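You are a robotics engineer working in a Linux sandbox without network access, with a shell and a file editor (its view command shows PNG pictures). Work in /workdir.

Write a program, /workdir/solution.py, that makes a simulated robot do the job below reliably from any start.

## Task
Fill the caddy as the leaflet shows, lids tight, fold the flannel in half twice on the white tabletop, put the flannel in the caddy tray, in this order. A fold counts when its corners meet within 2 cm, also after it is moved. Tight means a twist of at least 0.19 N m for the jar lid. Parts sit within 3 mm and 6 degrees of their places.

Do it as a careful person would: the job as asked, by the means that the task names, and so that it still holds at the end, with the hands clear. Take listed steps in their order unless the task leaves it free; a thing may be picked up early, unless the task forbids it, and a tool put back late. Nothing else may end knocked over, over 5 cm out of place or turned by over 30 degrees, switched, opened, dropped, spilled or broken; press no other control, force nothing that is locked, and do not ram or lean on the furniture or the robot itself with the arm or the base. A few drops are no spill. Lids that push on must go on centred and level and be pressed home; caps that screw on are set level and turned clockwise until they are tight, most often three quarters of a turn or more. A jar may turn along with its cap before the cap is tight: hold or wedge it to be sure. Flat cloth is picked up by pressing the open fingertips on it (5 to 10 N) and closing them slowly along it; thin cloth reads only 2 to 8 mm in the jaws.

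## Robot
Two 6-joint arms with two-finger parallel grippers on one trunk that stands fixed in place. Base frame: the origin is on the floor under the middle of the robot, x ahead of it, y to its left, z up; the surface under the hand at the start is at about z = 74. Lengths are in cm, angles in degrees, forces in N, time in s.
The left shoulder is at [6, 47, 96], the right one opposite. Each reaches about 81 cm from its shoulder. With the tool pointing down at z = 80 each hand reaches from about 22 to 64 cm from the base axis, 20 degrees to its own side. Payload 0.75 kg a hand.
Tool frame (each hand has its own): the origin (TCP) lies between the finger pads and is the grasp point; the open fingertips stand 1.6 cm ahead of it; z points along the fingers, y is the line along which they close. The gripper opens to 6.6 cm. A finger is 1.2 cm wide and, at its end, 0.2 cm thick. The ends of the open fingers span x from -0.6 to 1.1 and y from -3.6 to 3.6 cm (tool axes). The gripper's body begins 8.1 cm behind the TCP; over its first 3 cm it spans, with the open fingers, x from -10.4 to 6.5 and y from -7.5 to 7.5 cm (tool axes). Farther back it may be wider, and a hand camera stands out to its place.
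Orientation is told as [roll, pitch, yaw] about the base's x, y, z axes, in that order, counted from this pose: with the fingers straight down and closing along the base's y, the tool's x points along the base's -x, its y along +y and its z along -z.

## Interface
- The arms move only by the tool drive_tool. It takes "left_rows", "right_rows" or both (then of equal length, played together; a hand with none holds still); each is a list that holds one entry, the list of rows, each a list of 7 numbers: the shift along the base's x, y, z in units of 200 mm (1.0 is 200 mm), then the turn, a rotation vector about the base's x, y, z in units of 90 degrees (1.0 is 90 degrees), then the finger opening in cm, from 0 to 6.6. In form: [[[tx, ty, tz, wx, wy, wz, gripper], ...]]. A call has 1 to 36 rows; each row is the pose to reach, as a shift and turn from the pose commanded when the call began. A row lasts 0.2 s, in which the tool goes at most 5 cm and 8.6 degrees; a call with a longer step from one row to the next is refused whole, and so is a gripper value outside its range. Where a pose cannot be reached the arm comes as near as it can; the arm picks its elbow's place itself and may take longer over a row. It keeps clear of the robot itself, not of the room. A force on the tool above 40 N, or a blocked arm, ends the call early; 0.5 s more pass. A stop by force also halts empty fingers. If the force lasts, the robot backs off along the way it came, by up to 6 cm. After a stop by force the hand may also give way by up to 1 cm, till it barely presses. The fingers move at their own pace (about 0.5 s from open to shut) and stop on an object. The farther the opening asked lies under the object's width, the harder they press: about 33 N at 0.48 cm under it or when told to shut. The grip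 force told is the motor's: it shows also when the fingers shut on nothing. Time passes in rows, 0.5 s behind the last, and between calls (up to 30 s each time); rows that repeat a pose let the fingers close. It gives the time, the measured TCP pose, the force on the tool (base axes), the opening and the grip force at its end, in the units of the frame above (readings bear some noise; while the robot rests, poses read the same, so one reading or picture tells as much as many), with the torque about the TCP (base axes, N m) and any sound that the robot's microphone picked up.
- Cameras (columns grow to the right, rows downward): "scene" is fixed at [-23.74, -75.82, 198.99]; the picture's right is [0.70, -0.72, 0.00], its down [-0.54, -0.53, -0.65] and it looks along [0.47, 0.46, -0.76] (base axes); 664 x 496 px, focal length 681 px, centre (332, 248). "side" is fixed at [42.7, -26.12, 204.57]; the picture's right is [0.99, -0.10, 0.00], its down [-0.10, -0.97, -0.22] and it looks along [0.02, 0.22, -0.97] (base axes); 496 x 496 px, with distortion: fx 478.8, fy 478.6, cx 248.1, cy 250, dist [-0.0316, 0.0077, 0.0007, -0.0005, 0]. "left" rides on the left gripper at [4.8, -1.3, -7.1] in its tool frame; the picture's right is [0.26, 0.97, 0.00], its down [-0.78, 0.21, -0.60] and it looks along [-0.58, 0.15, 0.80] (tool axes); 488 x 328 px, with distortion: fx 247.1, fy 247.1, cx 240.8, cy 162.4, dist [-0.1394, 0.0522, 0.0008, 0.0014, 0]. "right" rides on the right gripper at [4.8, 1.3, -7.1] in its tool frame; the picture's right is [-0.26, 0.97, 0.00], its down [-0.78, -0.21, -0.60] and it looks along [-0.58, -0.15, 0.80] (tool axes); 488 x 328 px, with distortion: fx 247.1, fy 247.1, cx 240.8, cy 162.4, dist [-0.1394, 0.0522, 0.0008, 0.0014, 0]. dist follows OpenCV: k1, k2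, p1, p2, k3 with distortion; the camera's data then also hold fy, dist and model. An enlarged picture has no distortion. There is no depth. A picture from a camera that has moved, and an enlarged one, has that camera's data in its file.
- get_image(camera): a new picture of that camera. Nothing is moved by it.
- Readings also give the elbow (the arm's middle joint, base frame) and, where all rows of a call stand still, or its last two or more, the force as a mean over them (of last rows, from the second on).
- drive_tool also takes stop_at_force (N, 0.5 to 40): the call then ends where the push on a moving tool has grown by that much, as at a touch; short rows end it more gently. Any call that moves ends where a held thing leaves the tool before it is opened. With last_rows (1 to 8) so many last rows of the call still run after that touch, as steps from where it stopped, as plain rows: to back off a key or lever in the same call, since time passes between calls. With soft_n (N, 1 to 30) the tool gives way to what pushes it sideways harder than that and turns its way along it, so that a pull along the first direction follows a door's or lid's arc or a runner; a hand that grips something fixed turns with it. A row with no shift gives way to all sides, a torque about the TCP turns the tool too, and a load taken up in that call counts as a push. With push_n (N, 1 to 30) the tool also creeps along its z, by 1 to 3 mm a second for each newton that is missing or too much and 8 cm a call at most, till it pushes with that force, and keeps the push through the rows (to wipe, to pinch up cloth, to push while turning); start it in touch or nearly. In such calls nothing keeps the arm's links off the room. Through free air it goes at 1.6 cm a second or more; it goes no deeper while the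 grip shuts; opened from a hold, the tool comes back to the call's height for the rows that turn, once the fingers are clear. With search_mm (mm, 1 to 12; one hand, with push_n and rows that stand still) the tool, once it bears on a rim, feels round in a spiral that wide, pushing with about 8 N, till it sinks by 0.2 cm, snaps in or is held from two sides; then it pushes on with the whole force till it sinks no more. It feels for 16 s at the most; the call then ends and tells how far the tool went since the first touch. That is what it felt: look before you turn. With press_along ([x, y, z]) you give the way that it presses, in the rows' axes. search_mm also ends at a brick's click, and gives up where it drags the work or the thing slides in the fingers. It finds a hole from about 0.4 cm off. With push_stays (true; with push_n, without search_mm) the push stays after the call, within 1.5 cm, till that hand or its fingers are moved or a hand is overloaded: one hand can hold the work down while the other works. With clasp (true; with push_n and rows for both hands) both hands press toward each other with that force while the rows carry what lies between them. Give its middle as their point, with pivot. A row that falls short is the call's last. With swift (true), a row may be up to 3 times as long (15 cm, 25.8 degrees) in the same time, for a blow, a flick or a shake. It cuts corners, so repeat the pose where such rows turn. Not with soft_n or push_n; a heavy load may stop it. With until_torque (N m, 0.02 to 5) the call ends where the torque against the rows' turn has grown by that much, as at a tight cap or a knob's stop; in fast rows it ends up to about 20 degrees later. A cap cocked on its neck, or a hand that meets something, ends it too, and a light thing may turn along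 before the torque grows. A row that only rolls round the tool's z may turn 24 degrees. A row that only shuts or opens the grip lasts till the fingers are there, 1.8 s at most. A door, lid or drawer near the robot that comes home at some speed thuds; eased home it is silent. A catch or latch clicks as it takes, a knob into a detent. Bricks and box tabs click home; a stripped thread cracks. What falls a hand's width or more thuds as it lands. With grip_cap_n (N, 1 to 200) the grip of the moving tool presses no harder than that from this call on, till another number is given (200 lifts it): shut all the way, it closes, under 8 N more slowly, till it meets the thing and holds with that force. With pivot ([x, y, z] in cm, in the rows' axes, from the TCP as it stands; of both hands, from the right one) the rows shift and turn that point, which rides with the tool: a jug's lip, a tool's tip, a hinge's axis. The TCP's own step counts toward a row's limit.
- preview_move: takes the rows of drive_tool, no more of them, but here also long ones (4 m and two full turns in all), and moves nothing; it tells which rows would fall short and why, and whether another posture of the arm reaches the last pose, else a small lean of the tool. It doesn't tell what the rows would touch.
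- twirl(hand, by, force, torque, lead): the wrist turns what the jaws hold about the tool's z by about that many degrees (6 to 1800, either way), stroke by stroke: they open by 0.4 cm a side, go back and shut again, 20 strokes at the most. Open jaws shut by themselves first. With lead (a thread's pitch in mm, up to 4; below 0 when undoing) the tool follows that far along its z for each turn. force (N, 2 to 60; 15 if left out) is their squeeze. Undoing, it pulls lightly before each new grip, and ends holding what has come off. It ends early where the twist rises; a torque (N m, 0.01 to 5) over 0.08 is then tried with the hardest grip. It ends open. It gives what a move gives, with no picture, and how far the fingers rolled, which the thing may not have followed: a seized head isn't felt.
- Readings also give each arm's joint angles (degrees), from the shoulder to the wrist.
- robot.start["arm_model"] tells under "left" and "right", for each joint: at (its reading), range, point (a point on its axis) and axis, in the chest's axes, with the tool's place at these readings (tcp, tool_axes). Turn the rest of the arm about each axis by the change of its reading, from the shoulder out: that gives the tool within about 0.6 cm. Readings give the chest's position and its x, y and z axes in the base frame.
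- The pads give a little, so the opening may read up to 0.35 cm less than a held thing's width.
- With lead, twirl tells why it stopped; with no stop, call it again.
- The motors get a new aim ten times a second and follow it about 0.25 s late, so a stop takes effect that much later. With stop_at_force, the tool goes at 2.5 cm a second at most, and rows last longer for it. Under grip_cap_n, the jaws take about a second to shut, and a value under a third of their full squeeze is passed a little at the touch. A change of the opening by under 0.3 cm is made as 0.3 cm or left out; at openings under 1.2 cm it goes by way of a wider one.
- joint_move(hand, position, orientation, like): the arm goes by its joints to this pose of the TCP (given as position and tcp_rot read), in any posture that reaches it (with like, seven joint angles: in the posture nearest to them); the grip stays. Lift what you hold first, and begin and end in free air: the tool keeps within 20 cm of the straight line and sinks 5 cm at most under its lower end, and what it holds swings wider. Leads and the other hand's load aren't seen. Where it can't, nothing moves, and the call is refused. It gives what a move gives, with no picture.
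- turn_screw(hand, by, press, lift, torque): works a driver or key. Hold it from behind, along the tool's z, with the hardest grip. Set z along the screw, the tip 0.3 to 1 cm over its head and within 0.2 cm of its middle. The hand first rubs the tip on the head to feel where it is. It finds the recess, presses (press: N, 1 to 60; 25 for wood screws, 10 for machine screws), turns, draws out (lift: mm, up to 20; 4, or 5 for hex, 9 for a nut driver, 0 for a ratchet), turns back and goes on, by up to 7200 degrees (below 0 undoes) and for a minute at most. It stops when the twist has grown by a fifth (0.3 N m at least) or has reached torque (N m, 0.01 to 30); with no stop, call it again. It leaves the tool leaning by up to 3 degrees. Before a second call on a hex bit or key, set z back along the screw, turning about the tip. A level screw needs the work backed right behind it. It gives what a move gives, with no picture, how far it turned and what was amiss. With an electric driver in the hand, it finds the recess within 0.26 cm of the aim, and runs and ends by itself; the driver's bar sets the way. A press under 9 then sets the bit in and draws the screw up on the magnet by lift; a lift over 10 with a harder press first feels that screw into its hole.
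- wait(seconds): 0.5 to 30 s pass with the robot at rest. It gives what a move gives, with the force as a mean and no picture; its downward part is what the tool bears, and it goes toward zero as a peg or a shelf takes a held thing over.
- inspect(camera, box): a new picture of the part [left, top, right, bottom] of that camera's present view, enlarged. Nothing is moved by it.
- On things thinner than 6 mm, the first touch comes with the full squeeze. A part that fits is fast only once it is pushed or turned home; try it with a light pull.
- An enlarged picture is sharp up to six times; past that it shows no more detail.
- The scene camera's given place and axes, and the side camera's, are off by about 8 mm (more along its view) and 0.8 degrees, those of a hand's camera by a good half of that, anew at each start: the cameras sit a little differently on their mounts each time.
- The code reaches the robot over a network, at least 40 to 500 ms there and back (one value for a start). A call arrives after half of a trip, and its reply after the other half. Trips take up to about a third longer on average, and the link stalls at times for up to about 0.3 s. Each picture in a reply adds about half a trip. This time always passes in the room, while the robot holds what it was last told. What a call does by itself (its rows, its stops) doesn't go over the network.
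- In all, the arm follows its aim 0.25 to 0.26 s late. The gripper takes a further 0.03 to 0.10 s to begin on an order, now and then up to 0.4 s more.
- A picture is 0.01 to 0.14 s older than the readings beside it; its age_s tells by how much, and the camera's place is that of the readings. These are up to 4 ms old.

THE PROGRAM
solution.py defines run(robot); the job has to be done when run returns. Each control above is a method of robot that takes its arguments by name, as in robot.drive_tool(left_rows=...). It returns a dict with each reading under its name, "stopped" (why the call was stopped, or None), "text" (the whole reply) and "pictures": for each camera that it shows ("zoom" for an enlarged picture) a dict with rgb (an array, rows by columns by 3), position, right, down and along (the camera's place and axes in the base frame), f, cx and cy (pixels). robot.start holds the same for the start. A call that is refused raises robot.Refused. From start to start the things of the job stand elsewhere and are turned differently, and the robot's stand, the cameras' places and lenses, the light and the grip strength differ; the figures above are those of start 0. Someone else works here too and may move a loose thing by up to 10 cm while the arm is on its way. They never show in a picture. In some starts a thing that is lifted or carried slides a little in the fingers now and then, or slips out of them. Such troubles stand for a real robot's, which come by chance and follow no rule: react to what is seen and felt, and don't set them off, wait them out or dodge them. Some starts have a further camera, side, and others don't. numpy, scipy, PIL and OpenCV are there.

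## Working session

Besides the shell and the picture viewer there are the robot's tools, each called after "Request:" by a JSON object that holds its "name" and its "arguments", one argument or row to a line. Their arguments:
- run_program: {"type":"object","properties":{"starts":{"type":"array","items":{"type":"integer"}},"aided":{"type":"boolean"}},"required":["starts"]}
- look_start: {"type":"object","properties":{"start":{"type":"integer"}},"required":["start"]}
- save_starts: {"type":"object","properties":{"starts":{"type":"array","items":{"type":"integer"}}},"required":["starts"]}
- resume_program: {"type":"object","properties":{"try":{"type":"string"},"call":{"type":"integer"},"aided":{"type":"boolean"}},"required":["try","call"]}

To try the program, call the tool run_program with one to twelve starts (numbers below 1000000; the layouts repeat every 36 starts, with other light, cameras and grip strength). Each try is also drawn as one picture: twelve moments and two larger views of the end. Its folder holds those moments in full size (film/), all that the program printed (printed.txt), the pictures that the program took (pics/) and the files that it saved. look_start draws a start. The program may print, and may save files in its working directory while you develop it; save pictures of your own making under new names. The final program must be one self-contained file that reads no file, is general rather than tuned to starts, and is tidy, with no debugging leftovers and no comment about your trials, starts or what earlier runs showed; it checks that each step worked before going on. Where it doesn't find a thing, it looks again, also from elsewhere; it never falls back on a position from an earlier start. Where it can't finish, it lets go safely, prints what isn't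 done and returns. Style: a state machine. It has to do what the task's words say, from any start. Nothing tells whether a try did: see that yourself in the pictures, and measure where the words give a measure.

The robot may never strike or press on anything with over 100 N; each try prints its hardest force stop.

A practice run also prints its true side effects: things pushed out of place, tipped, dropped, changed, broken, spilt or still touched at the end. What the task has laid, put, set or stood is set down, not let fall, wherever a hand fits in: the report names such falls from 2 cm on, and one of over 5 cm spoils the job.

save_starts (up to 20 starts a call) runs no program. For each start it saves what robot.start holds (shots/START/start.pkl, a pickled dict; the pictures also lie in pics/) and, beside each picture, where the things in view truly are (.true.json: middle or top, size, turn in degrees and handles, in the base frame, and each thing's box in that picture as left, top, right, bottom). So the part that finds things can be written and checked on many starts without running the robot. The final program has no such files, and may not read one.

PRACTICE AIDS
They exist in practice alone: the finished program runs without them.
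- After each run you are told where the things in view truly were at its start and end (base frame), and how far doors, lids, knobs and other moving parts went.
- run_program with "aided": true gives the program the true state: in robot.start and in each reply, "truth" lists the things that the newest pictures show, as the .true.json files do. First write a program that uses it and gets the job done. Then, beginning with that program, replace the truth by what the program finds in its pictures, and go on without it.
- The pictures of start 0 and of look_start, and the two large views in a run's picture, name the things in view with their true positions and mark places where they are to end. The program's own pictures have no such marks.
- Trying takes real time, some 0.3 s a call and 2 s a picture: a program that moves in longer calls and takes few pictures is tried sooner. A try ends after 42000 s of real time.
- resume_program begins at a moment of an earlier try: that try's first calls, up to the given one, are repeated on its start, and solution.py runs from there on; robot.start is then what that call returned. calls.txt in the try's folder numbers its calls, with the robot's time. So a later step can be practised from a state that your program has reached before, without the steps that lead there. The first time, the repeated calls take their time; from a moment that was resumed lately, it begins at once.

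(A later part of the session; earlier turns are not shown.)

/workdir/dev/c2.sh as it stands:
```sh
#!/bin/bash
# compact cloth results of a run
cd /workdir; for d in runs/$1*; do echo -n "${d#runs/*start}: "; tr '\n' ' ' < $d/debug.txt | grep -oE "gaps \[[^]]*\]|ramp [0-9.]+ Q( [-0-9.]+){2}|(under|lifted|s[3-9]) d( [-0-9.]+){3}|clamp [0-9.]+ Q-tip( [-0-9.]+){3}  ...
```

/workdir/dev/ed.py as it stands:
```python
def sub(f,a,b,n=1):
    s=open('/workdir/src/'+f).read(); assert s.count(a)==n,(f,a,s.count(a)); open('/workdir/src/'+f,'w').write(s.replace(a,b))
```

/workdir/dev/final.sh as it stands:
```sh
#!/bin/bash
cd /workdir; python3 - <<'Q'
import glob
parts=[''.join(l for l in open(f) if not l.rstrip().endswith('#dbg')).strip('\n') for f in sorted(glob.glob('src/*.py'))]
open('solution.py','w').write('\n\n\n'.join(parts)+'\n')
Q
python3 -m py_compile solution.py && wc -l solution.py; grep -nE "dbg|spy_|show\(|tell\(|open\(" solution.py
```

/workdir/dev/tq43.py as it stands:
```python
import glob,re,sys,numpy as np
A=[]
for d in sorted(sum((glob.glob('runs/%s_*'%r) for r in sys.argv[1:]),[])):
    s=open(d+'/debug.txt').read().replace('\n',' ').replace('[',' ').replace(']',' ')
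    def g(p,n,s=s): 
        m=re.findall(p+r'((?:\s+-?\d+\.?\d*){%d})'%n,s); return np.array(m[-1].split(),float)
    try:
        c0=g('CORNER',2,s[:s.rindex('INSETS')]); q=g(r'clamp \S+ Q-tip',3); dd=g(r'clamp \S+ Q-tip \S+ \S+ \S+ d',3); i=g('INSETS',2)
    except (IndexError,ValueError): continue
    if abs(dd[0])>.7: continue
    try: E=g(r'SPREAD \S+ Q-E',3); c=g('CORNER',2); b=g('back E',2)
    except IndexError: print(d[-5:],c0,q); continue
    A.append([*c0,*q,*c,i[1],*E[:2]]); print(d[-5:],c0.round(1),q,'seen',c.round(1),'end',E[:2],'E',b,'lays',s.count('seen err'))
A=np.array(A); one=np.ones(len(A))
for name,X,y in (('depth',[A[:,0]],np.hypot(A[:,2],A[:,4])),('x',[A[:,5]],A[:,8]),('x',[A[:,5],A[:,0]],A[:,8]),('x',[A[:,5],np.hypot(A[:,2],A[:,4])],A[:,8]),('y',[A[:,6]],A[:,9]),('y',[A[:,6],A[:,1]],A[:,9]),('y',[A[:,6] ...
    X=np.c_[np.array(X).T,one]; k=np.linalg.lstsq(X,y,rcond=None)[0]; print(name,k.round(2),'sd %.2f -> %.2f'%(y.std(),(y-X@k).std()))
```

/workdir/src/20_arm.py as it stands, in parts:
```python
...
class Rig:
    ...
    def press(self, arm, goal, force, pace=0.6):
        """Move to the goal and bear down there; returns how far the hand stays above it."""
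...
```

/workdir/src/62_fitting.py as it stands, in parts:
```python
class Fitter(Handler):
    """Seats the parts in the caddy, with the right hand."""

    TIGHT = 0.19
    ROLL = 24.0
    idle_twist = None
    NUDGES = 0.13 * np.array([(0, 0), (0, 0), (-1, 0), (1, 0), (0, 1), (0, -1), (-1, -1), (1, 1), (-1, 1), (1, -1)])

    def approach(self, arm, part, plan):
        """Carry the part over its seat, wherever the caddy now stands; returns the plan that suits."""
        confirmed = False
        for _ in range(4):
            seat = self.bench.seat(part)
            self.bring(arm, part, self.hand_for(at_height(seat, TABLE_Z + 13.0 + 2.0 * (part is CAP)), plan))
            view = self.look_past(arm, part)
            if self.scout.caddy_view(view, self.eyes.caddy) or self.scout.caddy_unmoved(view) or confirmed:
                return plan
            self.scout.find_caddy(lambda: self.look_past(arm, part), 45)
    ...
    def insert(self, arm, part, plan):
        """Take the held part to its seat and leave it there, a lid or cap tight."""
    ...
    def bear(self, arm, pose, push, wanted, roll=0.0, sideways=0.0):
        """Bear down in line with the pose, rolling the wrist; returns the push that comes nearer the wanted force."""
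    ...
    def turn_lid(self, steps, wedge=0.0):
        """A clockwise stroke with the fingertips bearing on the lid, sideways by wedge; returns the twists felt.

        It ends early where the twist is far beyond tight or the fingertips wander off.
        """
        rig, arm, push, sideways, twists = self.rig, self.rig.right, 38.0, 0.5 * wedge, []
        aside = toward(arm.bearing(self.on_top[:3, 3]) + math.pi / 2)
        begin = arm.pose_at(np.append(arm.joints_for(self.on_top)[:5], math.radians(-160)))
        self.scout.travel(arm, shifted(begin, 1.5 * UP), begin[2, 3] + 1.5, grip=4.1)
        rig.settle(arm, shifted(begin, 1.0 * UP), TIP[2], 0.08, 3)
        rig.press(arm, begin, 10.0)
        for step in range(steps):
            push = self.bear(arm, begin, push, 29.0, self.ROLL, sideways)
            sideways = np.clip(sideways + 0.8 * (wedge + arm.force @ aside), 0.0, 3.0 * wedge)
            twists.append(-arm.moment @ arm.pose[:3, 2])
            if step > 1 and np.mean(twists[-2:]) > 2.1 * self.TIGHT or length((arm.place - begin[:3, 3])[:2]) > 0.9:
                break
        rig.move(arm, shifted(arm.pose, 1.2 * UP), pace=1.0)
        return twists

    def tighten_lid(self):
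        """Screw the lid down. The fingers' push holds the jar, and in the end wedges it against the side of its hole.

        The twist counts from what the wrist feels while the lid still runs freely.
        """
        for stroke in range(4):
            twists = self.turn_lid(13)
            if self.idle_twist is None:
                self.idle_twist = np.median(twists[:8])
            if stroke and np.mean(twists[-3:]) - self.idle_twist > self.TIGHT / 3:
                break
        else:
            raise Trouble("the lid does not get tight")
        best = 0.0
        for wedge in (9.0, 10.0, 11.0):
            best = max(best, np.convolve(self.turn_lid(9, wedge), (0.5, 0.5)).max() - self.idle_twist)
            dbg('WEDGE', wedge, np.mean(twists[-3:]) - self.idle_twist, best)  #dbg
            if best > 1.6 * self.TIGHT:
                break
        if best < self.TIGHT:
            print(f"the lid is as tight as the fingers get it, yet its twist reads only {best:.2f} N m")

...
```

```bash
cd /workdir && cat dev/ed.py && python3 - <<'E'
import sys; sys.path.insert(0,'dev')
from ed import sub
sub('62_fitting.py','''    idle_twist = None
    NUDGES = 0.13 * np.array([(0, 0), (0, 0), (-1, 0), (1, 0), (0, 1), (0, -1), (-1, -1), (1, 1), (-1, 1), (1, -1)])
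''','''    NUDGES = 0.13 * np.array([(0, 0), (0, 0), (-1, 0), (1, 0), (0, 1), (0, -1), (-1, -1), (1, 1), (-1, 1), (1, -1)])
    idle_twist = None
    lid_push = 38.0
''')
sub('62_fitting.py','''        rig, arm, push, sideways, twists = self.rig, self.rig.right, 38.0, 0.5 * wedge, []
''','''        rig, arm, sideways, twists = self.rig, self.rig.right, wedge, []
''')
sub('62_fitting.py','''        rig.press(arm, begin, 10.0)
        for step in range(steps):
            push = self.bear(arm, begin, push, 29.0, self.ROLL, sideways)
            sideways = np.clip(sideways + 0.8 * (wedge + arm.force @ aside), 0.0, 3.0 * wedge)
''','''        rig.press(arm, begin, 10.0)
        self.bear(arm, begin, 0.65 * self.lid_push, 29.0)
        self.lid_push = self.bear(arm, begin, 0.92 * self.lid_push, 29.0)
        for step in range(steps):
            self.lid_push = self.bear(arm, begin, self.lid_push, 29.0, self.ROLL, sideways)
            sideways = np.clip(sideways + 0.8 * (wedge + arm.force @ aside), *sorted((0.0, 3.0 * wedge)))
''')
sub('62_fitting.py','''        best = 0.0
        for wedge in (9.0, 10.0, 11.0):
''','''        best = np.mean(twists[-3:]) - self.idle_twist
        for wedge in (9.0, -10.0, 11.0):
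''')
E
sed -n 95,140p src/62_fitting.py; dev/c2.sh 198 2>&1 | cut -c1-220 | head -40; python3 dev/tq43.py 198 | cut -c1-200
```

```text
def sub(f,a,b,n=1):
    s=open('/workdir/src/'+f).read(); assert s.count(a)==n,(f,a,s.count(a)); open('/workdir/src/'+f,'w').write(s.replace(a,b))
        q = arm.joints_for(frame(pose[:3, :3], at_height(pose[:3, 3], arm.place[2])))
        command = np.append(arm.pressing(q + arm.slack(q)[0], push, sideways)[:5], arm.q[5])
        stop = self.rig.play({arm: [command + step * np.eye(6)[5] for step in np.radians(np.linspace(0, roll, 4)[1:])]})
        dbg('bear', push, roll, 'tau', -arm.moment @ arm.pose[:3, 2], arm.force, arm.place - pose[:3, 3], (stop or '')[:40], spin(self.rig.robot))  #dbg
        if stop:
            raise Trouble(stop)
        return float(np.clip(push + 0.5 * (wanted - arm.force[2]), wanted, 1.7 * wanted + 4.0))

    def catch_thread(self, arm, seated):
        push = 22.0
        for _ in range(min(6, int((165 - math.degrees(arm.q[5])) / self.ROLL))):
            push = self.bear(arm, seated, push, 15.0, self.ROLL)

    def turn_lid(self, steps, wedge=0.0):
        """A clockwise stroke with the fingertips bearing on the lid, sideways by wedge; returns the twists felt.

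        It ends early where the twist is far beyond tight or the fingertips wander off.
        """
        rig, arm, sideways, twists = self.rig, self.rig.right, wedge, []
        aside = toward(arm.bearing(self.on_top[:3, 3]) + math.pi / 2)
        begin = arm.pose_at(np.append(arm.joints_for(self.on_top)[:5], math.radians(-160)))
        self.scout.travel(arm, shifted(begin, 1.5 * UP), begin[2, 3] + 1.5, grip=4.1)
        rig.settle(arm, shifted(begin, 1.0 * UP), TIP[2], 0.08, 3)
        rig.press(arm, begin, 10.0)
        self.bear(arm, begin, 0.65 * self.lid_push, 29.0)
        self.lid_push = self.bear(arm, begin, 0.92 * self.lid_push, 29.0)
        for step in range(steps):
            self.lid_push = self.bear(arm, begin, self.lid_push, 29.0, self.ROLL, sideways)
            sideways = np.clip(sideways + 0.8 * (wedge + arm.force @ aside), *sorted((0.0, 3.0 * wedge)))
            twists.append(-arm.moment @ arm.pose[:3, 2])
            if step > 1 and np.mean(twists[-2:]) > 2.1 * self.TIGHT or length((arm.place - begin[:3, 3])[:2]) > 0.9:
                break
        rig.move(arm, shifted(arm.pose, 1.2 * UP), pace=1.0)
        return twists

    def tighten_lid(self):
        """Screw the lid down. The fingers' push holds the jar, and in the end wedges it against the side of its hole.

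        The twist counts from what the wrist feels while the lid still runs freely.
        """
        for stroke in range(4):
            twists = self.turn_lid(13)
            if self.idle_twist is None:
                self.idle_twist = np.median(twists[:8])
            if stroke and np.mean(twists[-3:]) - self.idle_twist > self.TIGHT / 3:
                break
10035: TROUBLE 327|gaps [0.3 0.8]|ramp 0.26 Q -0.5 2.9|under d -0.2 0.0 0.3|clamp 0.26 Q-tip -2.5 -2.2 2.3 d 0.0 -0.2 0.3|seen err 0.7 -0.3|Q-tip -0.4 -1.9 2.4 Emoved 1.2 1.1|end 0.94 Q-E 0.0 0.1 0.4|scoop 0.38|true 8.6 
10039: TROUBLE 141|gaps [0.2 0.5]|ramp 0.26 Q -0.8 2.6|under d 0.0 0.0 0.2|clamp 0.26 Q-tip -2.1 -2.0 2.2 d 0.0 -0.1 0.2|seen err 0.1 0.0|Q-tip 0.3 -1.8 2.5 Emoved 1.6 1.1|end 1.32 Q-E -0.5 -0.7 0.4|scoop 0.36|true 8.7 9
10053: TROUBLE 55|TROUBLE 113|gaps [0.2 0.4]|ramp 0.25 Q -0.7 2.3|under d -0.1 0.3 0.2|clamp 0.25 Q-tip -3.2 -2.2 2.8 d -0.1 0.0 0.2|seen err 0.7 0.3|Q-tip -0.3 -2.3 3.0 Emoved 0.2 0.4|seen err -0.4 -0.2|Q-tip -0.4 -2.4 
10058: TROUBLE 104|gaps [0.2 0.4]|ramp 0.22 Q -0.4 2.5|under d -0.1 -0.3 0.2|clamp 0.26 Q-tip -1.8 -1.4 2.4 d 0.1 -0.4 0.3|seen err -0.8 0.1|Q-tip 0.8 -1.3 2.8 Emoved 1.1 1.1|seen err -0.2 0.7|Q-tip 0.9 -0.8 2.6 Emoved 0
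10061: gaps [0.3 0.5]|ramp 0.24 Q -0.5 2.4|under d 0.0 -0.1 0.2|clamp 0.24 Q-tip -1.4 -2.0 2.2 d 0.1 -0.3 0.2|seen err -0.7 -0.3|Q-tip 1.2 -1.6 2.6 Emoved 1.5 1.2|seen err 0.4 -0.1|Q-tip 1.4 -1.6 2.7 Emoved 1.1 1.0|end 0
10076: TROUBLE 176|gaps [0.4 0.5]|ramp 0.24 Q -0.4 2.5|under d 0.0 0.0 0.2|clamp 0.24 Q-tip -2.7 -1.6 2.6 d 0.0 -0.1 0.2|seen err 0.2 -0.2|Q-tip -0.2 -1.8 2.8 Emoved 0.9 0.5|end 0.78 Q-E -0.3 0.2 0.5|scoop 0.32|true 8.9 
10082: gaps [0.6 0.7]|ramp 0.23 Q -0.9 2.4|under d -0.3 -0.1 0.3|clamp 0.26 Q-tip -2.9 -2.3 2.6 d -0.1 -0.1 0.4|seen err 0.7 0.5|Q-tip -0.2 -2.5 2.9 Emoved 0.3 0.5|seen err -0.5 0.2|Q-tip -0.1 -2.5 2.9 Emoved 0.1 0.3|end
10101: gaps [0.3 0.6]|ramp 0.25 Q -0.6 2.0|under d 0.0 -0.3 0.2|clamp 0.25 Q-tip -2.1 -1.1 2.4 d 0.1 -0.4 0.2|seen err 0.3 -0.9|Q-tip -0.0 -0.8 2.4 Emoved 1.1 1.0|end 1.18 Q-E 0.2 0.7 0.5|scoop 0.38|true 8.8 9.5 10.0 10.
10102: gaps [0.2 0.5]|ramp 0.27 Q -0.5 2.5|under d -0.2 0.1 0.3|clamp 0.24 Q-tip -2.2 -1.6 2.7 d 0.0 -0.2 0.3|seen err -0.5 -0.4|Q-tip 0.3 -1.6 2.7 Emoved 0.5 0.7|end 1.03 Q-E 0.4 0.4 0.5|scoop 0.42|true 8.3 9.4 9.3 9.3|
3603: gaps [0.4 0.5]|ramp 0.23 Q -0.9 2.4|under d 0.0 -0.1 0.2|clamp 0.23 Q-tip -2.0 -2.7 2.6 d 0.0 -0.2 0.2|seen err -0.5 0.3|Q-tip 0.9 -2.2 2.9 Emoved 0.4 0.5|end 1.03 Q-E 0.3 -0.5 0.4|scoop 0.38|true 8.8 9.9 9.7 9.7|T
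10035 [2.5 2.4] [-2.5 -2.2  2.3] seen [4.1 2. ] end [0.  0.1] E [50.7 -5.2] lays 1
10039 [2.7 1.8] [-2.1 -2.   2.2] seen [4.3 1.5] end [-0.5 -0.7] E [51.7 -3.8] lays 1
10053 [3.  2.2] [-3.2 -2.2  2.8] seen [4.5 2.2] end [-0.5  0.1] E [50.5 -5.3] lays 2
10058 [2.5 2.2] [-1.8 -1.4  2.4] seen [3.7 1.6] end [0.3 0.5] E [46.   2.6] lays 2
10061 [2.6 2.3] [-1.4 -2.   2.2] seen [3.6 1.9] end [0.7 0.1] E [50.7 -5.2] lays 2
10076 [2.8 2.3] [-2.7 -1.6  2.6] seen [4.1 2.6] end [-0.3  0.2] E [49.5 -1. ] lays 1
10082 [2.8 2. ] [-2.9 -2.3  2.6] seen [4.5 1.5] end [-0.2 -0.1] E [49.  -0.2] lays 2
10101 [2.4 2.2] [-2.1 -1.1  2.4] seen [4.1 1.2] end [0.2 0.7] E [51.5 -2.7] lays 1
10102 [2.9 2.3] [-2.2 -1.6  2.7] seen [3.9 1.8] end [0.4 0.4] E [51.2 -1.4] lays 1
t3603 [2.9 2.4] [-2.  -2.7  2.6] seen [3.8 2.2] end [ 0.3 -0.5] E [49.8 -1.1] lays 1
depth [ 1.45 -0.57] sd 0.46 -> 0.36
x [-1.13  4.64] sd 0.39 -> 0.19
x [-1.1  -0.15  4.92] sd 0.39 -> 0.19
x [-1.11 -0.02  4.61] sd 0.39 -> 0.19
y [-0.18  0.41] sd 0.41 -> 0.40
y [-0.62  2.04 -3.3 ] sd 0.41 -> 0.30
y [-0.48  1.84 -0.34 -2.16] sd 0.41 -> 0.30
```

```bash
cd /workdir && dev/final.sh && awk 'length>120' solution.py | wc -l && cp solution.py keep/final_201.py
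```

```text
2802 solution.py
```

Request:
{"name": "run_program", "arguments": {
  "starts": [10105,10106,10107,10108,10109,10110,10111,10112,10113,10114,10115,10116]
}}

```text
start 10105: the program ran to its end; ended at 1143 s after 557 calls; force stops 0; side effects: none; picture: runs/201_start10105/film.png
truly, at the start (base frame, cm): caddy middle [42.2, -31.5, 75.5], turned -66.0 degrees; soaking jar middle [30.8, 26.0, 76.8], turned 155.0 degrees; ring sieve middle [39.4, 28.4, 76.3], turned 116.0 degrees; silver wash bottle middle [23.6, 35.7, 78.5], turned -170.0 degrees; eye loupe middle [22.7, 18.9, 76.2], turned 177.0 degrees; ring brush middle [23.2, 40.5, 78.5], turned -92.0 degrees; jar lid middle [51.4, 38.4, 74.7], turned -68.0 degrees; bottle cap middle [23.4, -10.4, 75.0], turned 41.0 degrees; flannel middle [43.2, 4.5, 74.2], its own corners [[26.9, 17.2, 74.1], [29.9, -11.2, 74.3], [59.5, -8.3, 74.1], [56.6, 20.2, 74.1]], 96% lying open; white tabletop top [51.2, 7.5, 74.0], turned -90.0 degrees; caddy tray top [46.4, -29.6, 74.8], turned -66.0 degrees
truly, at the end (base frame, cm): caddy middle [42.2, -31.5, 75.5], turned -66.0 degrees; soaking jar middle [30.3, -29.6, 77.6], turned -160.0 degrees; ring sieve middle [30.3, -29.4, 77.5], turned 152.0 degrees; silver wash bottle middle [31.5, -37.0, 79.3], turned 141.0 degrees; eye loupe middle [34.2, -43.0, 77.0], turned 124.0 degrees; ring brush middle [37.3, -37.9, 79.3], turned -65.0 degrees; jar lid middle [30.3, -29.6, 80.0], turned -165.0 degrees; bottle cap middle [31.5, -37.0, 83.4], turned -106.0 degrees; flannel middle [46.4, -29.8, 75.2], its own corners [[42.2, -38.4, 74.9], [42.5, -39.0, 75.6], [42.6, -38.8, 75.2], [42.4, -38.9, 75.0]], 26% lying open; white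 tabletop top [51.2, 7.5, 74.0], turned -90.0 degrees; caddy tray top [46.4, -29.6, 74.8], turned -66.0 degrees; leaflet middle [71.2, -8.6, 87.3], turned -91.0 degrees
done

start 10106: the program ran to its end; ended at 1023 s after 625 calls; force stops 6, the hardest at 48 N; side effects: none; picture: runs/201_start10106/film.png
truly, at the start (base frame, cm): caddy middle [47.1, -30.4, 75.5], turned -90.0 degrees; soaking jar middle [28.0, 0.3, 76.8], turned -167.0 degrees; ring sieve middle [29.7, 24.1, 76.3], turned 88.0 degrees; silver wash bottle middle [51.5, 23.5, 78.5], turned -78.0 degrees; eye loupe middle [33.5, 35.8, 76.2], turned 126.0 degrees; ring brush middle [49.9, 37.4, 78.5], turned -67.0 degrees; jar lid middle [38.0, 47.1, 74.7], turned 103.0 degrees; bottle cap middle [58.4, 37.9, 75.0], turned -174.0 degrees; flannel middle [50.4, 3.6, 74.2], its own corners [[34.5, 16.7, 74.1], [36.8, -11.7, 74.3], [66.3, -9.6, 74.1], [64.2, 19.0, 74.1]], 97% lying open; white tabletop top [56.2, 7.5, 74.0], turned -90.0 degrees; caddy tray top [51.7, -30.4, 74.8], turned -90.0 degrees
truly, at the end (base frame, cm): caddy middle [47.1, -30.4, 75.5], turned -90.0 degrees; soaking jar middle [37.0, -24.0, 77.6], turned -21.0 degrees; ring sieve middle [37.1, -24.0, 77.5], turned -129.0 degrees; silver wash bottle middle [51.5, 23.5, 78.5], turned -78.0 degrees; eye loupe middle [33.5, 35.8, 76.2], turned 126.0 degrees; ring brush middle [49.9, 37.4, 78.5], turned -67.0 degrees; jar lid middle [37.0, -24.0, 80.0], turned 31.0 degrees; bottle cap middle [58.4, 37.9, 75.0], turned -174.0 degrees; flannel middle [50.4, 3.6, 74.2], its own corners [[34.5, 16.7, 74.1], [36.8, -11.7, 74.3], [66.3, -9.6, 74.1], [64.2, 19.0, 74.1]], 97% lying open; white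 tabletop top [56.2, 7.5, 74.0], turned -90.0 degrees; caddy tray top [51.7, -30.4, 74.8], turned -90.0 degrees; leaflet middle [77.3, -9.7, 87.3], turned -92.0 degrees
secure: stopped in row 4 (right hand): the force on the tool passed its limit at 48 N (the readings are from after the stop); the commanded pose is now the measured one
secure: stopped in row 4 (right hand): the force on the tool passed its limit at 46 N (the readings are from after the stop); the commanded pose is now the measured one
secure: stopped in row 4 (right hand): the force on the tool passed its limit at 48 N (the readings are from after the stop); the commanded pose is now the measured one
secure: stopped in row 5 (right hand): the force on the tool passed its limit at 45 N (the readings are from after the stop); the commanded pose is now the measured one
secure: stopped in row 4 (right hand): the force on the tool passed its limit at 47 N (the readings are from after the stop); the commanded pose is now the measured one
secure: stopped in row 4 (right hand): the force on the tool passed its limit at 46 N (the readings are from after the stop); the commanded pose is now the measured one
not done: seat the lid, seat the bottle, seat the cap, seat the loupe, seat the brush, fold the flannel once, fold it again, put it in the tray

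start 10107: the program ran to its end; ended at 1224 s after 625 calls; force stops 0; side effects: none; picture: runs/201_start10107/film.png
truly, at the start (base frame, cm): caddy middle [35.3, -31.3, 75.5], turned 180.0 degrees; soaking jar middle [25.1, 24.8, 76.8], turned 134.0 degrees; ring sieve middle [31.8, 47.3, 76.3], turned 127.0 degrees; silver wash bottle middle [51.9, 37.3, 78.5], turned -59.0 degrees; eye loupe middle [23.0, -2.0, 76.2], turned -56.0 degrees; ring brush middle [36.7, 35.0, 78.5], turned -58.0 degrees; jar lid middle [30.5, 39.2, 74.7], turned -79.0 degrees; bottle cap middle [42.8, 29.8, 75.0], turned -42.0 degrees; flannel middle [43.2, 4.5, 74.2], its own corners [[26.9, 17.2, 74.1], [29.9, -11.2, 74.3], [59.5, -8.3, 74.1], [56.6, 20.2, 74.1]], 96% lying open; white tabletop top [51.2, 7.5, 74.0], turned -90.0 degrees; caddy tray top [35.3, -35.9, 74.8], turned 180.0 degrees; leaflet middle [71.3, -13.1, 87.3], turned -87.0 degrees
truly, at the end (base frame, cm): caddy middle [35.3, -31.3, 75.5], turned 180.0 degrees; soaking jar middle [41.6, -21.3, 77.6], turned 69.0 degrees; ring sieve middle [41.6, -21.2, 77.5], turned 23.0 degrees; silver wash bottle middle [34.5, -19.3, 79.3], turned -107.0 degrees; eye loupe middle [27.9, -19.3, 77.0], turned -29.0 degrees; ring brush middle [31.3, -24.3, 79.3], turned -124.0 degrees; jar lid middle [41.6, -21.3, 80.0], turned 128.0 degrees; bottle cap middle [34.5, -19.3, 83.4], turned 142.0 degrees; flannel middle [35.5, -35.2, 75.2], its own corners [[41.6, -42.6, 74.9], [41.4, -43.2, 75.7], [41.7, -43.0, 75.2], [41.8, -42.8, 75.1]], 26% lying open; white tabletop top [51.2, 7.5, 74.0], turned -90.0 degrees; caddy tray top [35.3, -35.9, 74.8], turned 180.0 degrees
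seat: the jar has swung in the fingers
done

start 10108: the program ran to its end; ended at 1074 s after 619 calls; force stops 0; side effects: none; picture: runs/201_start10108/film.png
truly, at the start (base frame, cm): caddy middle [46.0, -28.0, 75.5], turned -111.0 degrees; soaking jar middle [43.9, 39.5, 76.8], turned 95.0 degrees; ring sieve middle [40.6, 51.8, 76.3], turned -97.0 degrees; silver wash bottle middle [42.0, 24.0, 78.5], turned -130.0 degrees; eye loupe middle [28.2, 22.4, 76.2], turned -179.0 degrees; ring brush middle [44.7, 29.5, 78.5], turned -63.0 degrees; jar lid middle [33.4, 38.3, 74.7], turned -66.0 degrees; bottle cap middle [29.0, 14.8, 75.0], turned -98.0 degrees; flannel middle [46.7, 4.6, 74.2], its own corners [[30.2, 17.1, 74.1], [33.7, -11.3, 74.3], [63.2, -8.0, 74.1], [59.8, 20.5, 74.1]], 97% lying open; white tabletop top [56.2, 7.5, 74.0], turned -90.0 degrees; caddy tray top [50.3, -29.7, 74.8], turned -111.0 degrees
truly, at the end (base frame, cm): caddy middle [46.0, -28.0, 75.5], turned -111.0 degrees; soaking jar middle [38.9, -18.5, 77.6], turned -26.0 degrees; ring sieve middle [39.0, -18.5, 77.5], turned 123.0 degrees; silver wash bottle middle [34.5, -24.4, 79.3], turned 120.0 degrees; eye loupe middle [32.1, -30.5, 77.0], turned 129.0 degrees; ring brush middle [38.1, -29.2, 79.3], turned -66.0 degrees; jar lid middle [38.9, -18.5, 80.0], turned 37.0 degrees; bottle cap middle [34.5, -24.4, 83.4], turned -126.0 degrees; flannel middle [50.0, -29.6, 75.2], its own corners [[41.3, -33.5, 74.9], [41.0, -33.0, 75.7], [41.0, -33.6, 75.3], [40.4, -33.6, 75.0]], 27% lying open; white tabletop top [56.2, 7.5, 74.0], turned -90.0 degrees; caddy tray top [50.3, -29.7, 74.8], turned -111.0 degrees
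done

start 10109: the program ran to its end; ended at 574 s after 220 calls; force stops 0; side effects: none; picture: runs/201_start10109/film.png
truly, at the start (base frame, cm): caddy middle [38.9, -25.7, 75.5], turned -85.0 degrees; soaking jar middle [54.9, 45.4, 76.8], turned 147.0 degrees; ring sieve middle [38.3, 35.3, 76.3], turned -93.0 degrees; silver wash bottle middle [29.9, 54.0, 78.5], turned 157.0 degrees; eye loupe middle [47.9, 24.1, 76.2], turned 46.0 degrees; ring brush middle [43.7, 31.5, 78.5], turned -112.0 degrees; jar lid middle [31.2, 26.8, 74.7], turned 2.0 degrees; bottle cap middle [38.5, 21.1, 75.0], turned -83.0 degrees; flannel middle [48.2, 4.5, 74.2], its own corners [[31.9, 17.2, 74.1], [34.9, -11.2, 74.3], [64.5, -8.3, 74.1], [61.6, 20.2, 74.1]], 96% lying open; white tabletop top [56.2, 7.5, 74.0], turned -90.0 degrees; caddy tray top [43.5, -25.2, 74.8], turned -85.0 degrees
truly, at the end (base frame, cm): caddy middle [38.9, -25.7, 75.5], turned -85.0 degrees; soaking jar middle [33.3, -11.0, 76.6], turned 55.0 degrees; ring sieve middle [38.3, 35.3, 76.3], turned -93.0 degrees; silver wash bottle middle [29.9, 54.0, 78.5], turned 157.0 degrees; eye loupe middle [47.9, 24.1, 76.2], turned 46.0 degrees; ring brush middle [43.7, 31.5, 78.5], turned -112.0 degrees; jar lid middle [31.2, 26.8, 74.7], turned 2.0 degrees; bottle cap middle [38.5, 21.1, 75.0], turned -83.0 degrees; flannel middle [48.2, 4.5, 74.2], its own corners [[31.9, 17.2, 74.1], [34.9, -11.2, 74.1], [64.5, -8.3, 74.1], [61.6, 20.2, 74.1]], 96% lying open; white tabletop top [56.2, 7.5, 74.0], turned -90.0 degrees; caddy tray top [43.5, -25.2, 74.8], turned -85.0 degrees; supply carton middle [80.5, 47.0, 79.0], turned -87.0 degrees; leaflet middle [76.9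, -2.0, 87.3], turned -87.0 degrees
seat: stopped in row 7 (right hand): the held thing left the tool; the commanded pose is now the measured one
survey: not found: jar
survey: not found: jar
survey: not found: jar
survey: not found: jar
survey: not found: jar
not done: seat the jar, seat the sieve, seat the lid, seat the bottle, seat the cap, seat the loupe, seat the brush, fold the flannel once, fold it again, put it in the tray

start 10110: the program ran to its end; ended at 1040 s after 589 calls; force stops 0; side effects: none; picture: runs/201_start10110/film.png
truly, at the start (base frame, cm): caddy middle [48.0, -29.3, 75.5], turned -111.0 degrees; soaking jar middle [36.5, 25.0, 76.8], turned 170.0 degrees; ring sieve middle [45.7, 22.0, 76.3], turned 159.0 degrees; silver wash bottle middle [28.8, 3.6, 78.5], turned 72.0 degrees; eye loupe middle [30.8, 51.5, 76.2], turned -13.0 degrees; ring brush middle [46.5, 43.8, 78.5], turned -119.0 degrees; jar lid middle [39.7, 38.5, 74.7], turned 161.0 degrees; bottle cap middle [32.1, -9.9, 75.0], turned 22.0 degrees; flannel middle [48.2, 4.5, 74.2], its own corners [[31.9, 17.2, 74.1], [34.9, -11.2, 74.3], [64.5, -8.3, 74.1], [61.6, 20.2, 74.1]], 96% lying open; white tabletop top [56.2, 7.5, 74.0], turned -90.0 degrees; caddy tray top [52.3, -31.0, 74.8], turned -111.0 degrees; leaflet middle [77.8, -9.6, 87.3], turned -90.0 degrees
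truly, at the end (base frame, cm): caddy middle [48.1, -29.3, 75.5], turned -111.0 degrees; soaking jar middle [41.0, -19.6, 77.6], turned 178.0 degrees; ring sieve middle [41.1, -19.6, 77.5], turned 72.0 degrees; silver wash bottle middle [36.6, -25.6, 79.3], turned 42.0 degrees; eye loupe middle [34.2, -31.7, 77.0], turned -129.0 degrees; ring brush middle [40.1, -30.4, 79.3], turned -147.0 degrees; jar lid middle [41.0, -19.6, 80.0], turned 3.0 degrees; bottle cap middle [36.6, -25.6, 83.4], turned 18.0 degrees; flannel middle [52.5, -31.7, 75.2], its own corners [[43.1, -34.8, 74.9], [43.3, -34.9, 75.6], [43.4, -35.4, 75.2], [43.0, -35.4, 74.9]], 26% lying open; white tabletop top [56.2, 7.5, 74.0], turned -90.0 degrees; caddy tray top [52.3, -30.9, 74.8], turned -111.0 degrees; leaflet middle [77.8, -9.6, 87.3], turned -90.0 degrees
done

start 10111: the program ran to its end; ended at 1083 s after 645 calls; force stops 0; side effects: none; picture: runs/201_start10111/film.png
truly, at the start (base frame, cm): caddy middle [42.1, -25.6, 75.5], turned 78.0 degrees; soaking jar middle [55.6, 42.2, 76.8], turned 145.0 degrees; ring sieve middle [30.5, -1.1, 76.3], turned -7.0 degrees; silver wash bottle middle [32.0, 33.3, 78.5], turned -149.0 degrees; eye loupe middle [47.0, 26.8, 76.2], turned -152.0 degrees; ring brush middle [34.2, 41.5, 78.5], turned -96.0 degrees; jar lid middle [28.5, 40.4, 74.7], turned 180.0 degrees; bottle cap middle [27.2, 24.6, 75.0], turned 117.0 degrees; flannel middle [48.2, 4.5, 74.2], its own corners [[31.9, 17.2, 74.1], [34.9, -11.2, 74.3], [64.5, -8.3, 74.1], [61.6, 20.2, 74.1]], 96% lying open; white tabletop top [56.2, 7.5, 74.0], turned -90.0 degrees; caddy tray top [37.6, -24.7, 74.8], turned 78.0 degrees
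truly, at the end (base frame, cm): caddy middle [42.1, -25.6, 75.5], turned 79.0 degrees; soaking jar middle [50.6, -33.9, 77.6], turned 22.0 degrees; ring sieve middle [50.7, -34.0, 77.5], turned 21.0 degrees; silver wash bottle middle [54.0, -27.2, 79.3], turned 159.0 degrees; eye loupe middle [55.4, -20.7, 77.0], turned 25.0 degrees; ring brush middle [49.8, -23.1, 79.3], turned 143.0 degrees; jar lid middle [50.6, -33.9, 80.0], turned 7.0 degrees; bottle cap middle [54.0, -27.2, 83.4], turned 51.0 degrees; flannel middle [38.3, -24.6, 75.2], its own corners [[29.7, -29.0, 74.9], [29.5, -29.7, 75.6], [29.9, -30.0, 75.2], [29.9, -29.5, 75.0]], 26% lying open; white tabletop top [56.2, 7.5, 74.0], turned -90.0 degrees; caddy tray top [37.6, -24.7, 74.8], turned 79.0 degrees
seat: the jar has shifted in the fingers
hand_over: the cap is not in the jaws
done

start 10112: the program ran to its end; ended at 1258 s after 651 calls; force stops 1, the hardest at 45 N; side effects: none; picture: runs/201_start10112/film.png
truly, at the start (base frame, cm): caddy middle [39.3, -28.4, 75.5], turned 10.0 degrees; soaking jar middle [35.3, 26.2, 76.8], turned -98.0 degrees; ring sieve middle [28.3, 18.8, 76.3], turned 75.0 degrees; silver wash bottle middle [52.5, 24.1, 78.5], turned 62.0 degrees; eye loupe middle [36.1, 35.3, 76.2], turned 44.0 degrees; ring brush middle [30.4, 41.1, 78.5], turned -120.0 degrees; jar lid middle [31.2, 53.3, 74.7], turned -32.0 degrees; bottle cap middle [29.7, 7.9, 75.0], turned 46.0 degrees; flannel middle [48.2, 4.5, 74.2], its own corners [[31.9, 17.2, 74.1], [34.9, -11.2, 74.3], [64.5, -8.3, 74.1], [61.6, 20.2, 74.1]], 96% lying open; white tabletop top [56.2, 7.5, 74.0], turned -90.0 degrees; caddy tray top [38.5, -23.9, 74.8], turned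 10.0 degrees
truly, at the end (base frame, cm): caddy middle [39.3, -28.4, 75.5], turned 10.0 degrees; soaking jar middle [34.8, -39.4, 77.6], turned -83.0 degrees; ring sieve middle [34.8, -39.4, 77.5], turned 101.0 degrees; silver wash bottle middle [42.2, -40.1, 79.3], turned 10.0 degrees; eye loupe middle [48.7, -39.0, 77.0], turned 78.0 degrees; ring brush middle [44.5, -34.6, 79.3], turned 50.0 degrees; jar lid middle [34.8, -39.4, 80.0], turned 155.0 degrees; bottle cap middle [42.2, -40.1, 83.4], turned -9.0 degrees; flannel middle [39.3, -24.6, 75.2], its own corners [[46.9, -31.1, 74.9], [47.1, -30.5, 75.6], [47.2, -30.2, 75.2], [47.5, -30.7, 74.9]], 26% lying open; white tabletop top [56.2, 7.5, 74.0], turned -90.0 degrees; caddy tray top [38.5, -23.9, 74.8], turned 10.0 degrees
seat: the sieve is not where it was
secure: stopped in row 4 (right hand): the force on the tool passed its limit at 45 N (the readings are from after the stop); the commanded pose is now the measured one
done

start 10113: the program ran to its end; ended at 1235 s after 664 calls; force stops 0; side effects: none; picture: runs/201_start10113/film.png
truly, at the start (base frame, cm): caddy middle [46.9, -31.0, 75.5], turned 70.0 degrees; soaking jar middle [32.6, 28.0, 76.8], turned -9.0 degrees; ring sieve middle [32.9, 40.0, 76.3], turned 20.0 degrees; silver wash bottle middle [48.6, 54.4, 78.5], turned 135.0 degrees; eye loupe middle [44.2, 34.2, 76.2], turned -122.0 degrees; ring brush middle [26.3, 32.2, 78.5], turned -59.0 degrees; jar lid middle [54.0, 41.6, 74.7], turned 42.0 degrees; bottle cap middle [50.0, 23.3, 75.0], turned -127.0 degrees; flannel middle [47.0, 6.3, 74.2], its own corners [[30.8, 19.1, 74.1], [33.7, -9.3, 74.3], [63.2, -6.6, 74.1], [60.5, 21.9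, 74.1]], 97% lying open; white tabletop top [56.2, 7.5, 74.0], turned -90.0 degrees; caddy tray top [42.6, -29.5, 74.8], turned 70.0 degrees
truly, at the end (base frame, cm): caddy middle [46.9, -31.1, 75.5], turned 70.0 degrees; soaking jar middle [53.9, -40.5, 77.6], turned -93.0 degrees; ring sieve middle [54.1, -40.5, 77.5], turned 144.0 degrees; silver wash bottle middle [58.4, -34.4, 79.3], turned 32.0 degrees; eye loupe middle [60.7, -28.3, 77.0], turned 39.0 degrees; ring brush middle [54.8, -29.7, 79.3], turned -164.0 degrees; jar lid middle [53.9, -40.5, 80.0], turned 13.0 degrees; bottle cap middle [58.4, -34.4, 83.4], turned 176.0 degrees; flannel middle [42.5, -29.3, 75.2], its own corners [[33.2, -32.1, 74.9], [33.3, -33.3, 75.6], [33.4, -33.3, 75.3], [33.3, -32.7, 74.9]], 26% lying open; white tabletop top [56.2, 7.5, 74.0], turned -90.0 degrees; caddy tray top [42.6, -29.5, 74.8], turned 70.0 degrees
seat: the jar has swung in the fingers
done

start 10114: the program ran to its end; ended at 1220 s after 695 calls; force stops 1, the hardest at 46 N; side effects: none; picture: runs/201_start10114/film.png
truly, at the start (base frame, cm): caddy middle [38.4, -29.9, 75.5], turned 176.0 degrees; soaking jar middle [45.5, 52.9, 76.8], turned -68.0 degrees; ring sieve middle [51.7, 30.7, 76.3], turned 147.0 degrees; silver wash bottle middle [40.1, 33.0, 78.5], turned 33.0 degrees; eye loupe middle [32.5, 41.5, 76.2], turned -142.0 degrees; ring brush middle [50.9, 38.3, 78.5], turned -108.0 degrees; jar lid middle [33.5, 23.9, 74.7], turned 174.0 degrees; bottle cap middle [26.5, 34.5, 75.0], turned 87.0 degrees; flannel middle [47.3, 6.4, 74.2], its own corners [[31.2, 19.3, 74.1], [33.9, -9.2, 74.3], [63.5, -6.6, 74.1], [60.8, 22.0, 74.1]], 97%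 lying open; white tabletop top [56.2, 7.5, 74.0], turned -90.0 degrees; caddy tray top [38.1, -34.5, 74.8], turned 176.0 degrees; leaflet middle [76.5, -8.6, 87.3], turned -90.0 degrees
truly, at the end (base frame, cm): caddy middle [38.4, -29.9, 75.5], turned 176.0 degrees; soaking jar middle [45.3, -20.4, 77.6], turned 112.0 degrees; ring sieve middle [45.4, -20.4, 77.5], turned 1.0 degrees; silver wash bottle middle [38.3, -17.9, 79.3], turned -66.0 degrees; eye loupe middle [31.8, -17.4, 77.0], turned 136.0 degrees; ring brush middle [34.9, -22.7, 79.3], turned 153.0 degrees; jar lid middle [45.3, -20.4, 80.0], turned -102.0 degrees; bottle cap middle [38.3, -17.9, 83.4], turned 59.0 degrees; flannel middle [39.2, -33.8, 75.6], its own corners [[44.9, -41.8, 74.9], [45.3, -41.2, 75.5], [45.4, -41.0, 75.3], [45.1, -41.8, 75.0]], 24% lying open; white tabletop top [56.2, 7.5, 74.0], turned -90.0 degrees; caddy tray top [38.1, -34.5, 74.8], turned 176.0 degrees
secure: stopped in row 4 (right hand): the force on the tool passed its limit at 46 N (the readings are from after the stop); the commanded pose is now the measured one
seat: the loupe is not where it was
done

start 10115: the program ran to its end; ended at 1275 s after 611 calls; force stops 0; side effects: none; picture: runs/201_start10115/film.png
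truly, at the start (base frame, cm): caddy middle [43.5, -24.6, 75.5], turned -101.0 degrees; soaking jar middle [28.0, 5.0, 76.8], turned -158.0 degrees; ring sieve middle [35.1, 44.9, 76.3], turned -61.0 degrees; silver wash bottle middle [43.3, 38.1, 78.5], turned 72.0 degrees; eye loupe middle [51.5, 31.2, 76.2], turned -52.0 degrees; ring brush middle [34.6, 32.2, 78.5], turned -82.0 degrees; jar lid middle [53.0, 44.4, 74.7], turned 19.0 degrees; bottle cap middle [39.7, 22.4, 75.0], turned 150.0 degrees; flannel middle [48.2, 4.5, 74.2], its own corners [[31.9, 17.2, 74.1], [34.9, -11.2, 74.3], [64.5, -8.3, 74.1], [61.6, 20.2, 74.1]], 96% lying open; white tabletop top [56.2, 7.5, 74.0], turned -90.0 degrees; caddy tray top [48.0, -25.4, 74.8], turned -101.0 degrees
truly, at the end (base frame, cm): caddy middle [43.5, -24.5, 75.5], turned -101.0 degrees; soaking jar middle [34.8, -16.4, 77.6], turned 8.0 degrees; ring sieve middle [34.9, -16.2, 77.5], turned 41.0 degrees; silver wash bottle middle [31.6, -23.2, 79.3], turned -6.0 degrees; eye loupe middle [30.3, -29.6, 77.0], turned -131.0 degrees; ring brush middle [35.9, -27.2, 79.3], turned -79.0 degrees; jar lid middle [34.8, -16.4, 80.0], turned -72.0 degrees; bottle cap middle [31.6, -23.2, 83.4], turned 120.0 degrees; flannel middle [49.1, -25.3, 75.2], its own corners [[41.1, -30.0, 74.9], [40.0, -30.0, 75.6], [40.3, -30.4, 75.2], [40.7, -30.1, 75.1]], 27% lying open; white tabletop top [56.2, 7.5, 74.0], turned -90.0 degrees; caddy tray top [48.1, -25.4, 74.8], turned -101.0 degrees; leaflet middle [75.1, -19.2, 87.3], turned -90.0 degrees
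done

start 10116: the program ran to its end; ended at 1108 s after 653 calls; force stops 1, the hardest at 46 N; side effects: none; picture: runs/201_start10116/film.png
truly, at the start (base frame, cm): caddy middle [44.4, -29.0, 75.5], turned -68.0 degrees; soaking jar middle [36.8, 34.5, 76.8], turned 49.0 degrees; ring sieve middle [37.9, 56.6, 76.3], turned -4.0 degrees; silver wash bottle middle [39.3, 24.6, 78.5], turned 122.0 degrees; eye loupe middle [27.8, 15.1, 76.2], turned 4.0 degrees; ring brush middle [43.7, 37.4, 78.5], turned -106.0 degrees; jar lid middle [26.2, 40.6, 74.7], turned 100.0 degrees; bottle cap middle [53.2, 44.6, 75.0], turned -69.0 degrees; flannel middle [48.2, 4.5, 74.2], its own corners [[31.9, 17.2, 74.1], [34.9, -11.2, 74.3], [64.5, -8.3, 74.1], [61.6, 20.2, 74.1]], 96% lying open; white tabletop top [56.2, 7.5, 74.0], turned -90.0 degrees; caddy tray top [48.7, -27.3, 74.8], turned -68.0 degrees
truly, at the end (base frame, cm): caddy middle [44.4, -29.0, 75.5], turned -68.0 degrees; soaking jar middle [32.7, -26.7, 77.6], turned -3.0 degrees; ring sieve middle [32.7, -26.7, 77.5], turned 2.0 degrees; silver wash bottle middle [33.5, -34.1, 79.3], turned 77.0 degrees; eye loupe middle [36.0, -40.2, 77.0], turned -9.0 degrees; ring brush middle [39.3, -35.3, 79.3], turned 141.0 degrees; jar lid middle [32.7, -26.7, 80.0], turned -133.0 degrees; bottle cap middle [33.5, -34.1, 83.4], turned -132.0 degrees; flannel middle [49.3, -27.1, 75.2], its own corners [[45.0, -35.7, 74.9], [44.7, -36.2, 75.6], [44.9, -36.2, 75.2], [45.2, -36.0, 75.0]], 26% lying open; white tabletop top [56.2, 7.5, 74.0], turned -90.0 degrees; caddy tray top [48.7, -27.3, 74.8], turned -68.0 degrees; leaflet middle [75.6, -12.3, 87.3], turned -93.0 degrees
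seat: the sieve is not where it was
secure: stopped in row 4 (right hand): the force on the tool passed its limit at 46 N (the readings are from after the stop); the commanded pose is now the measured one
done
```

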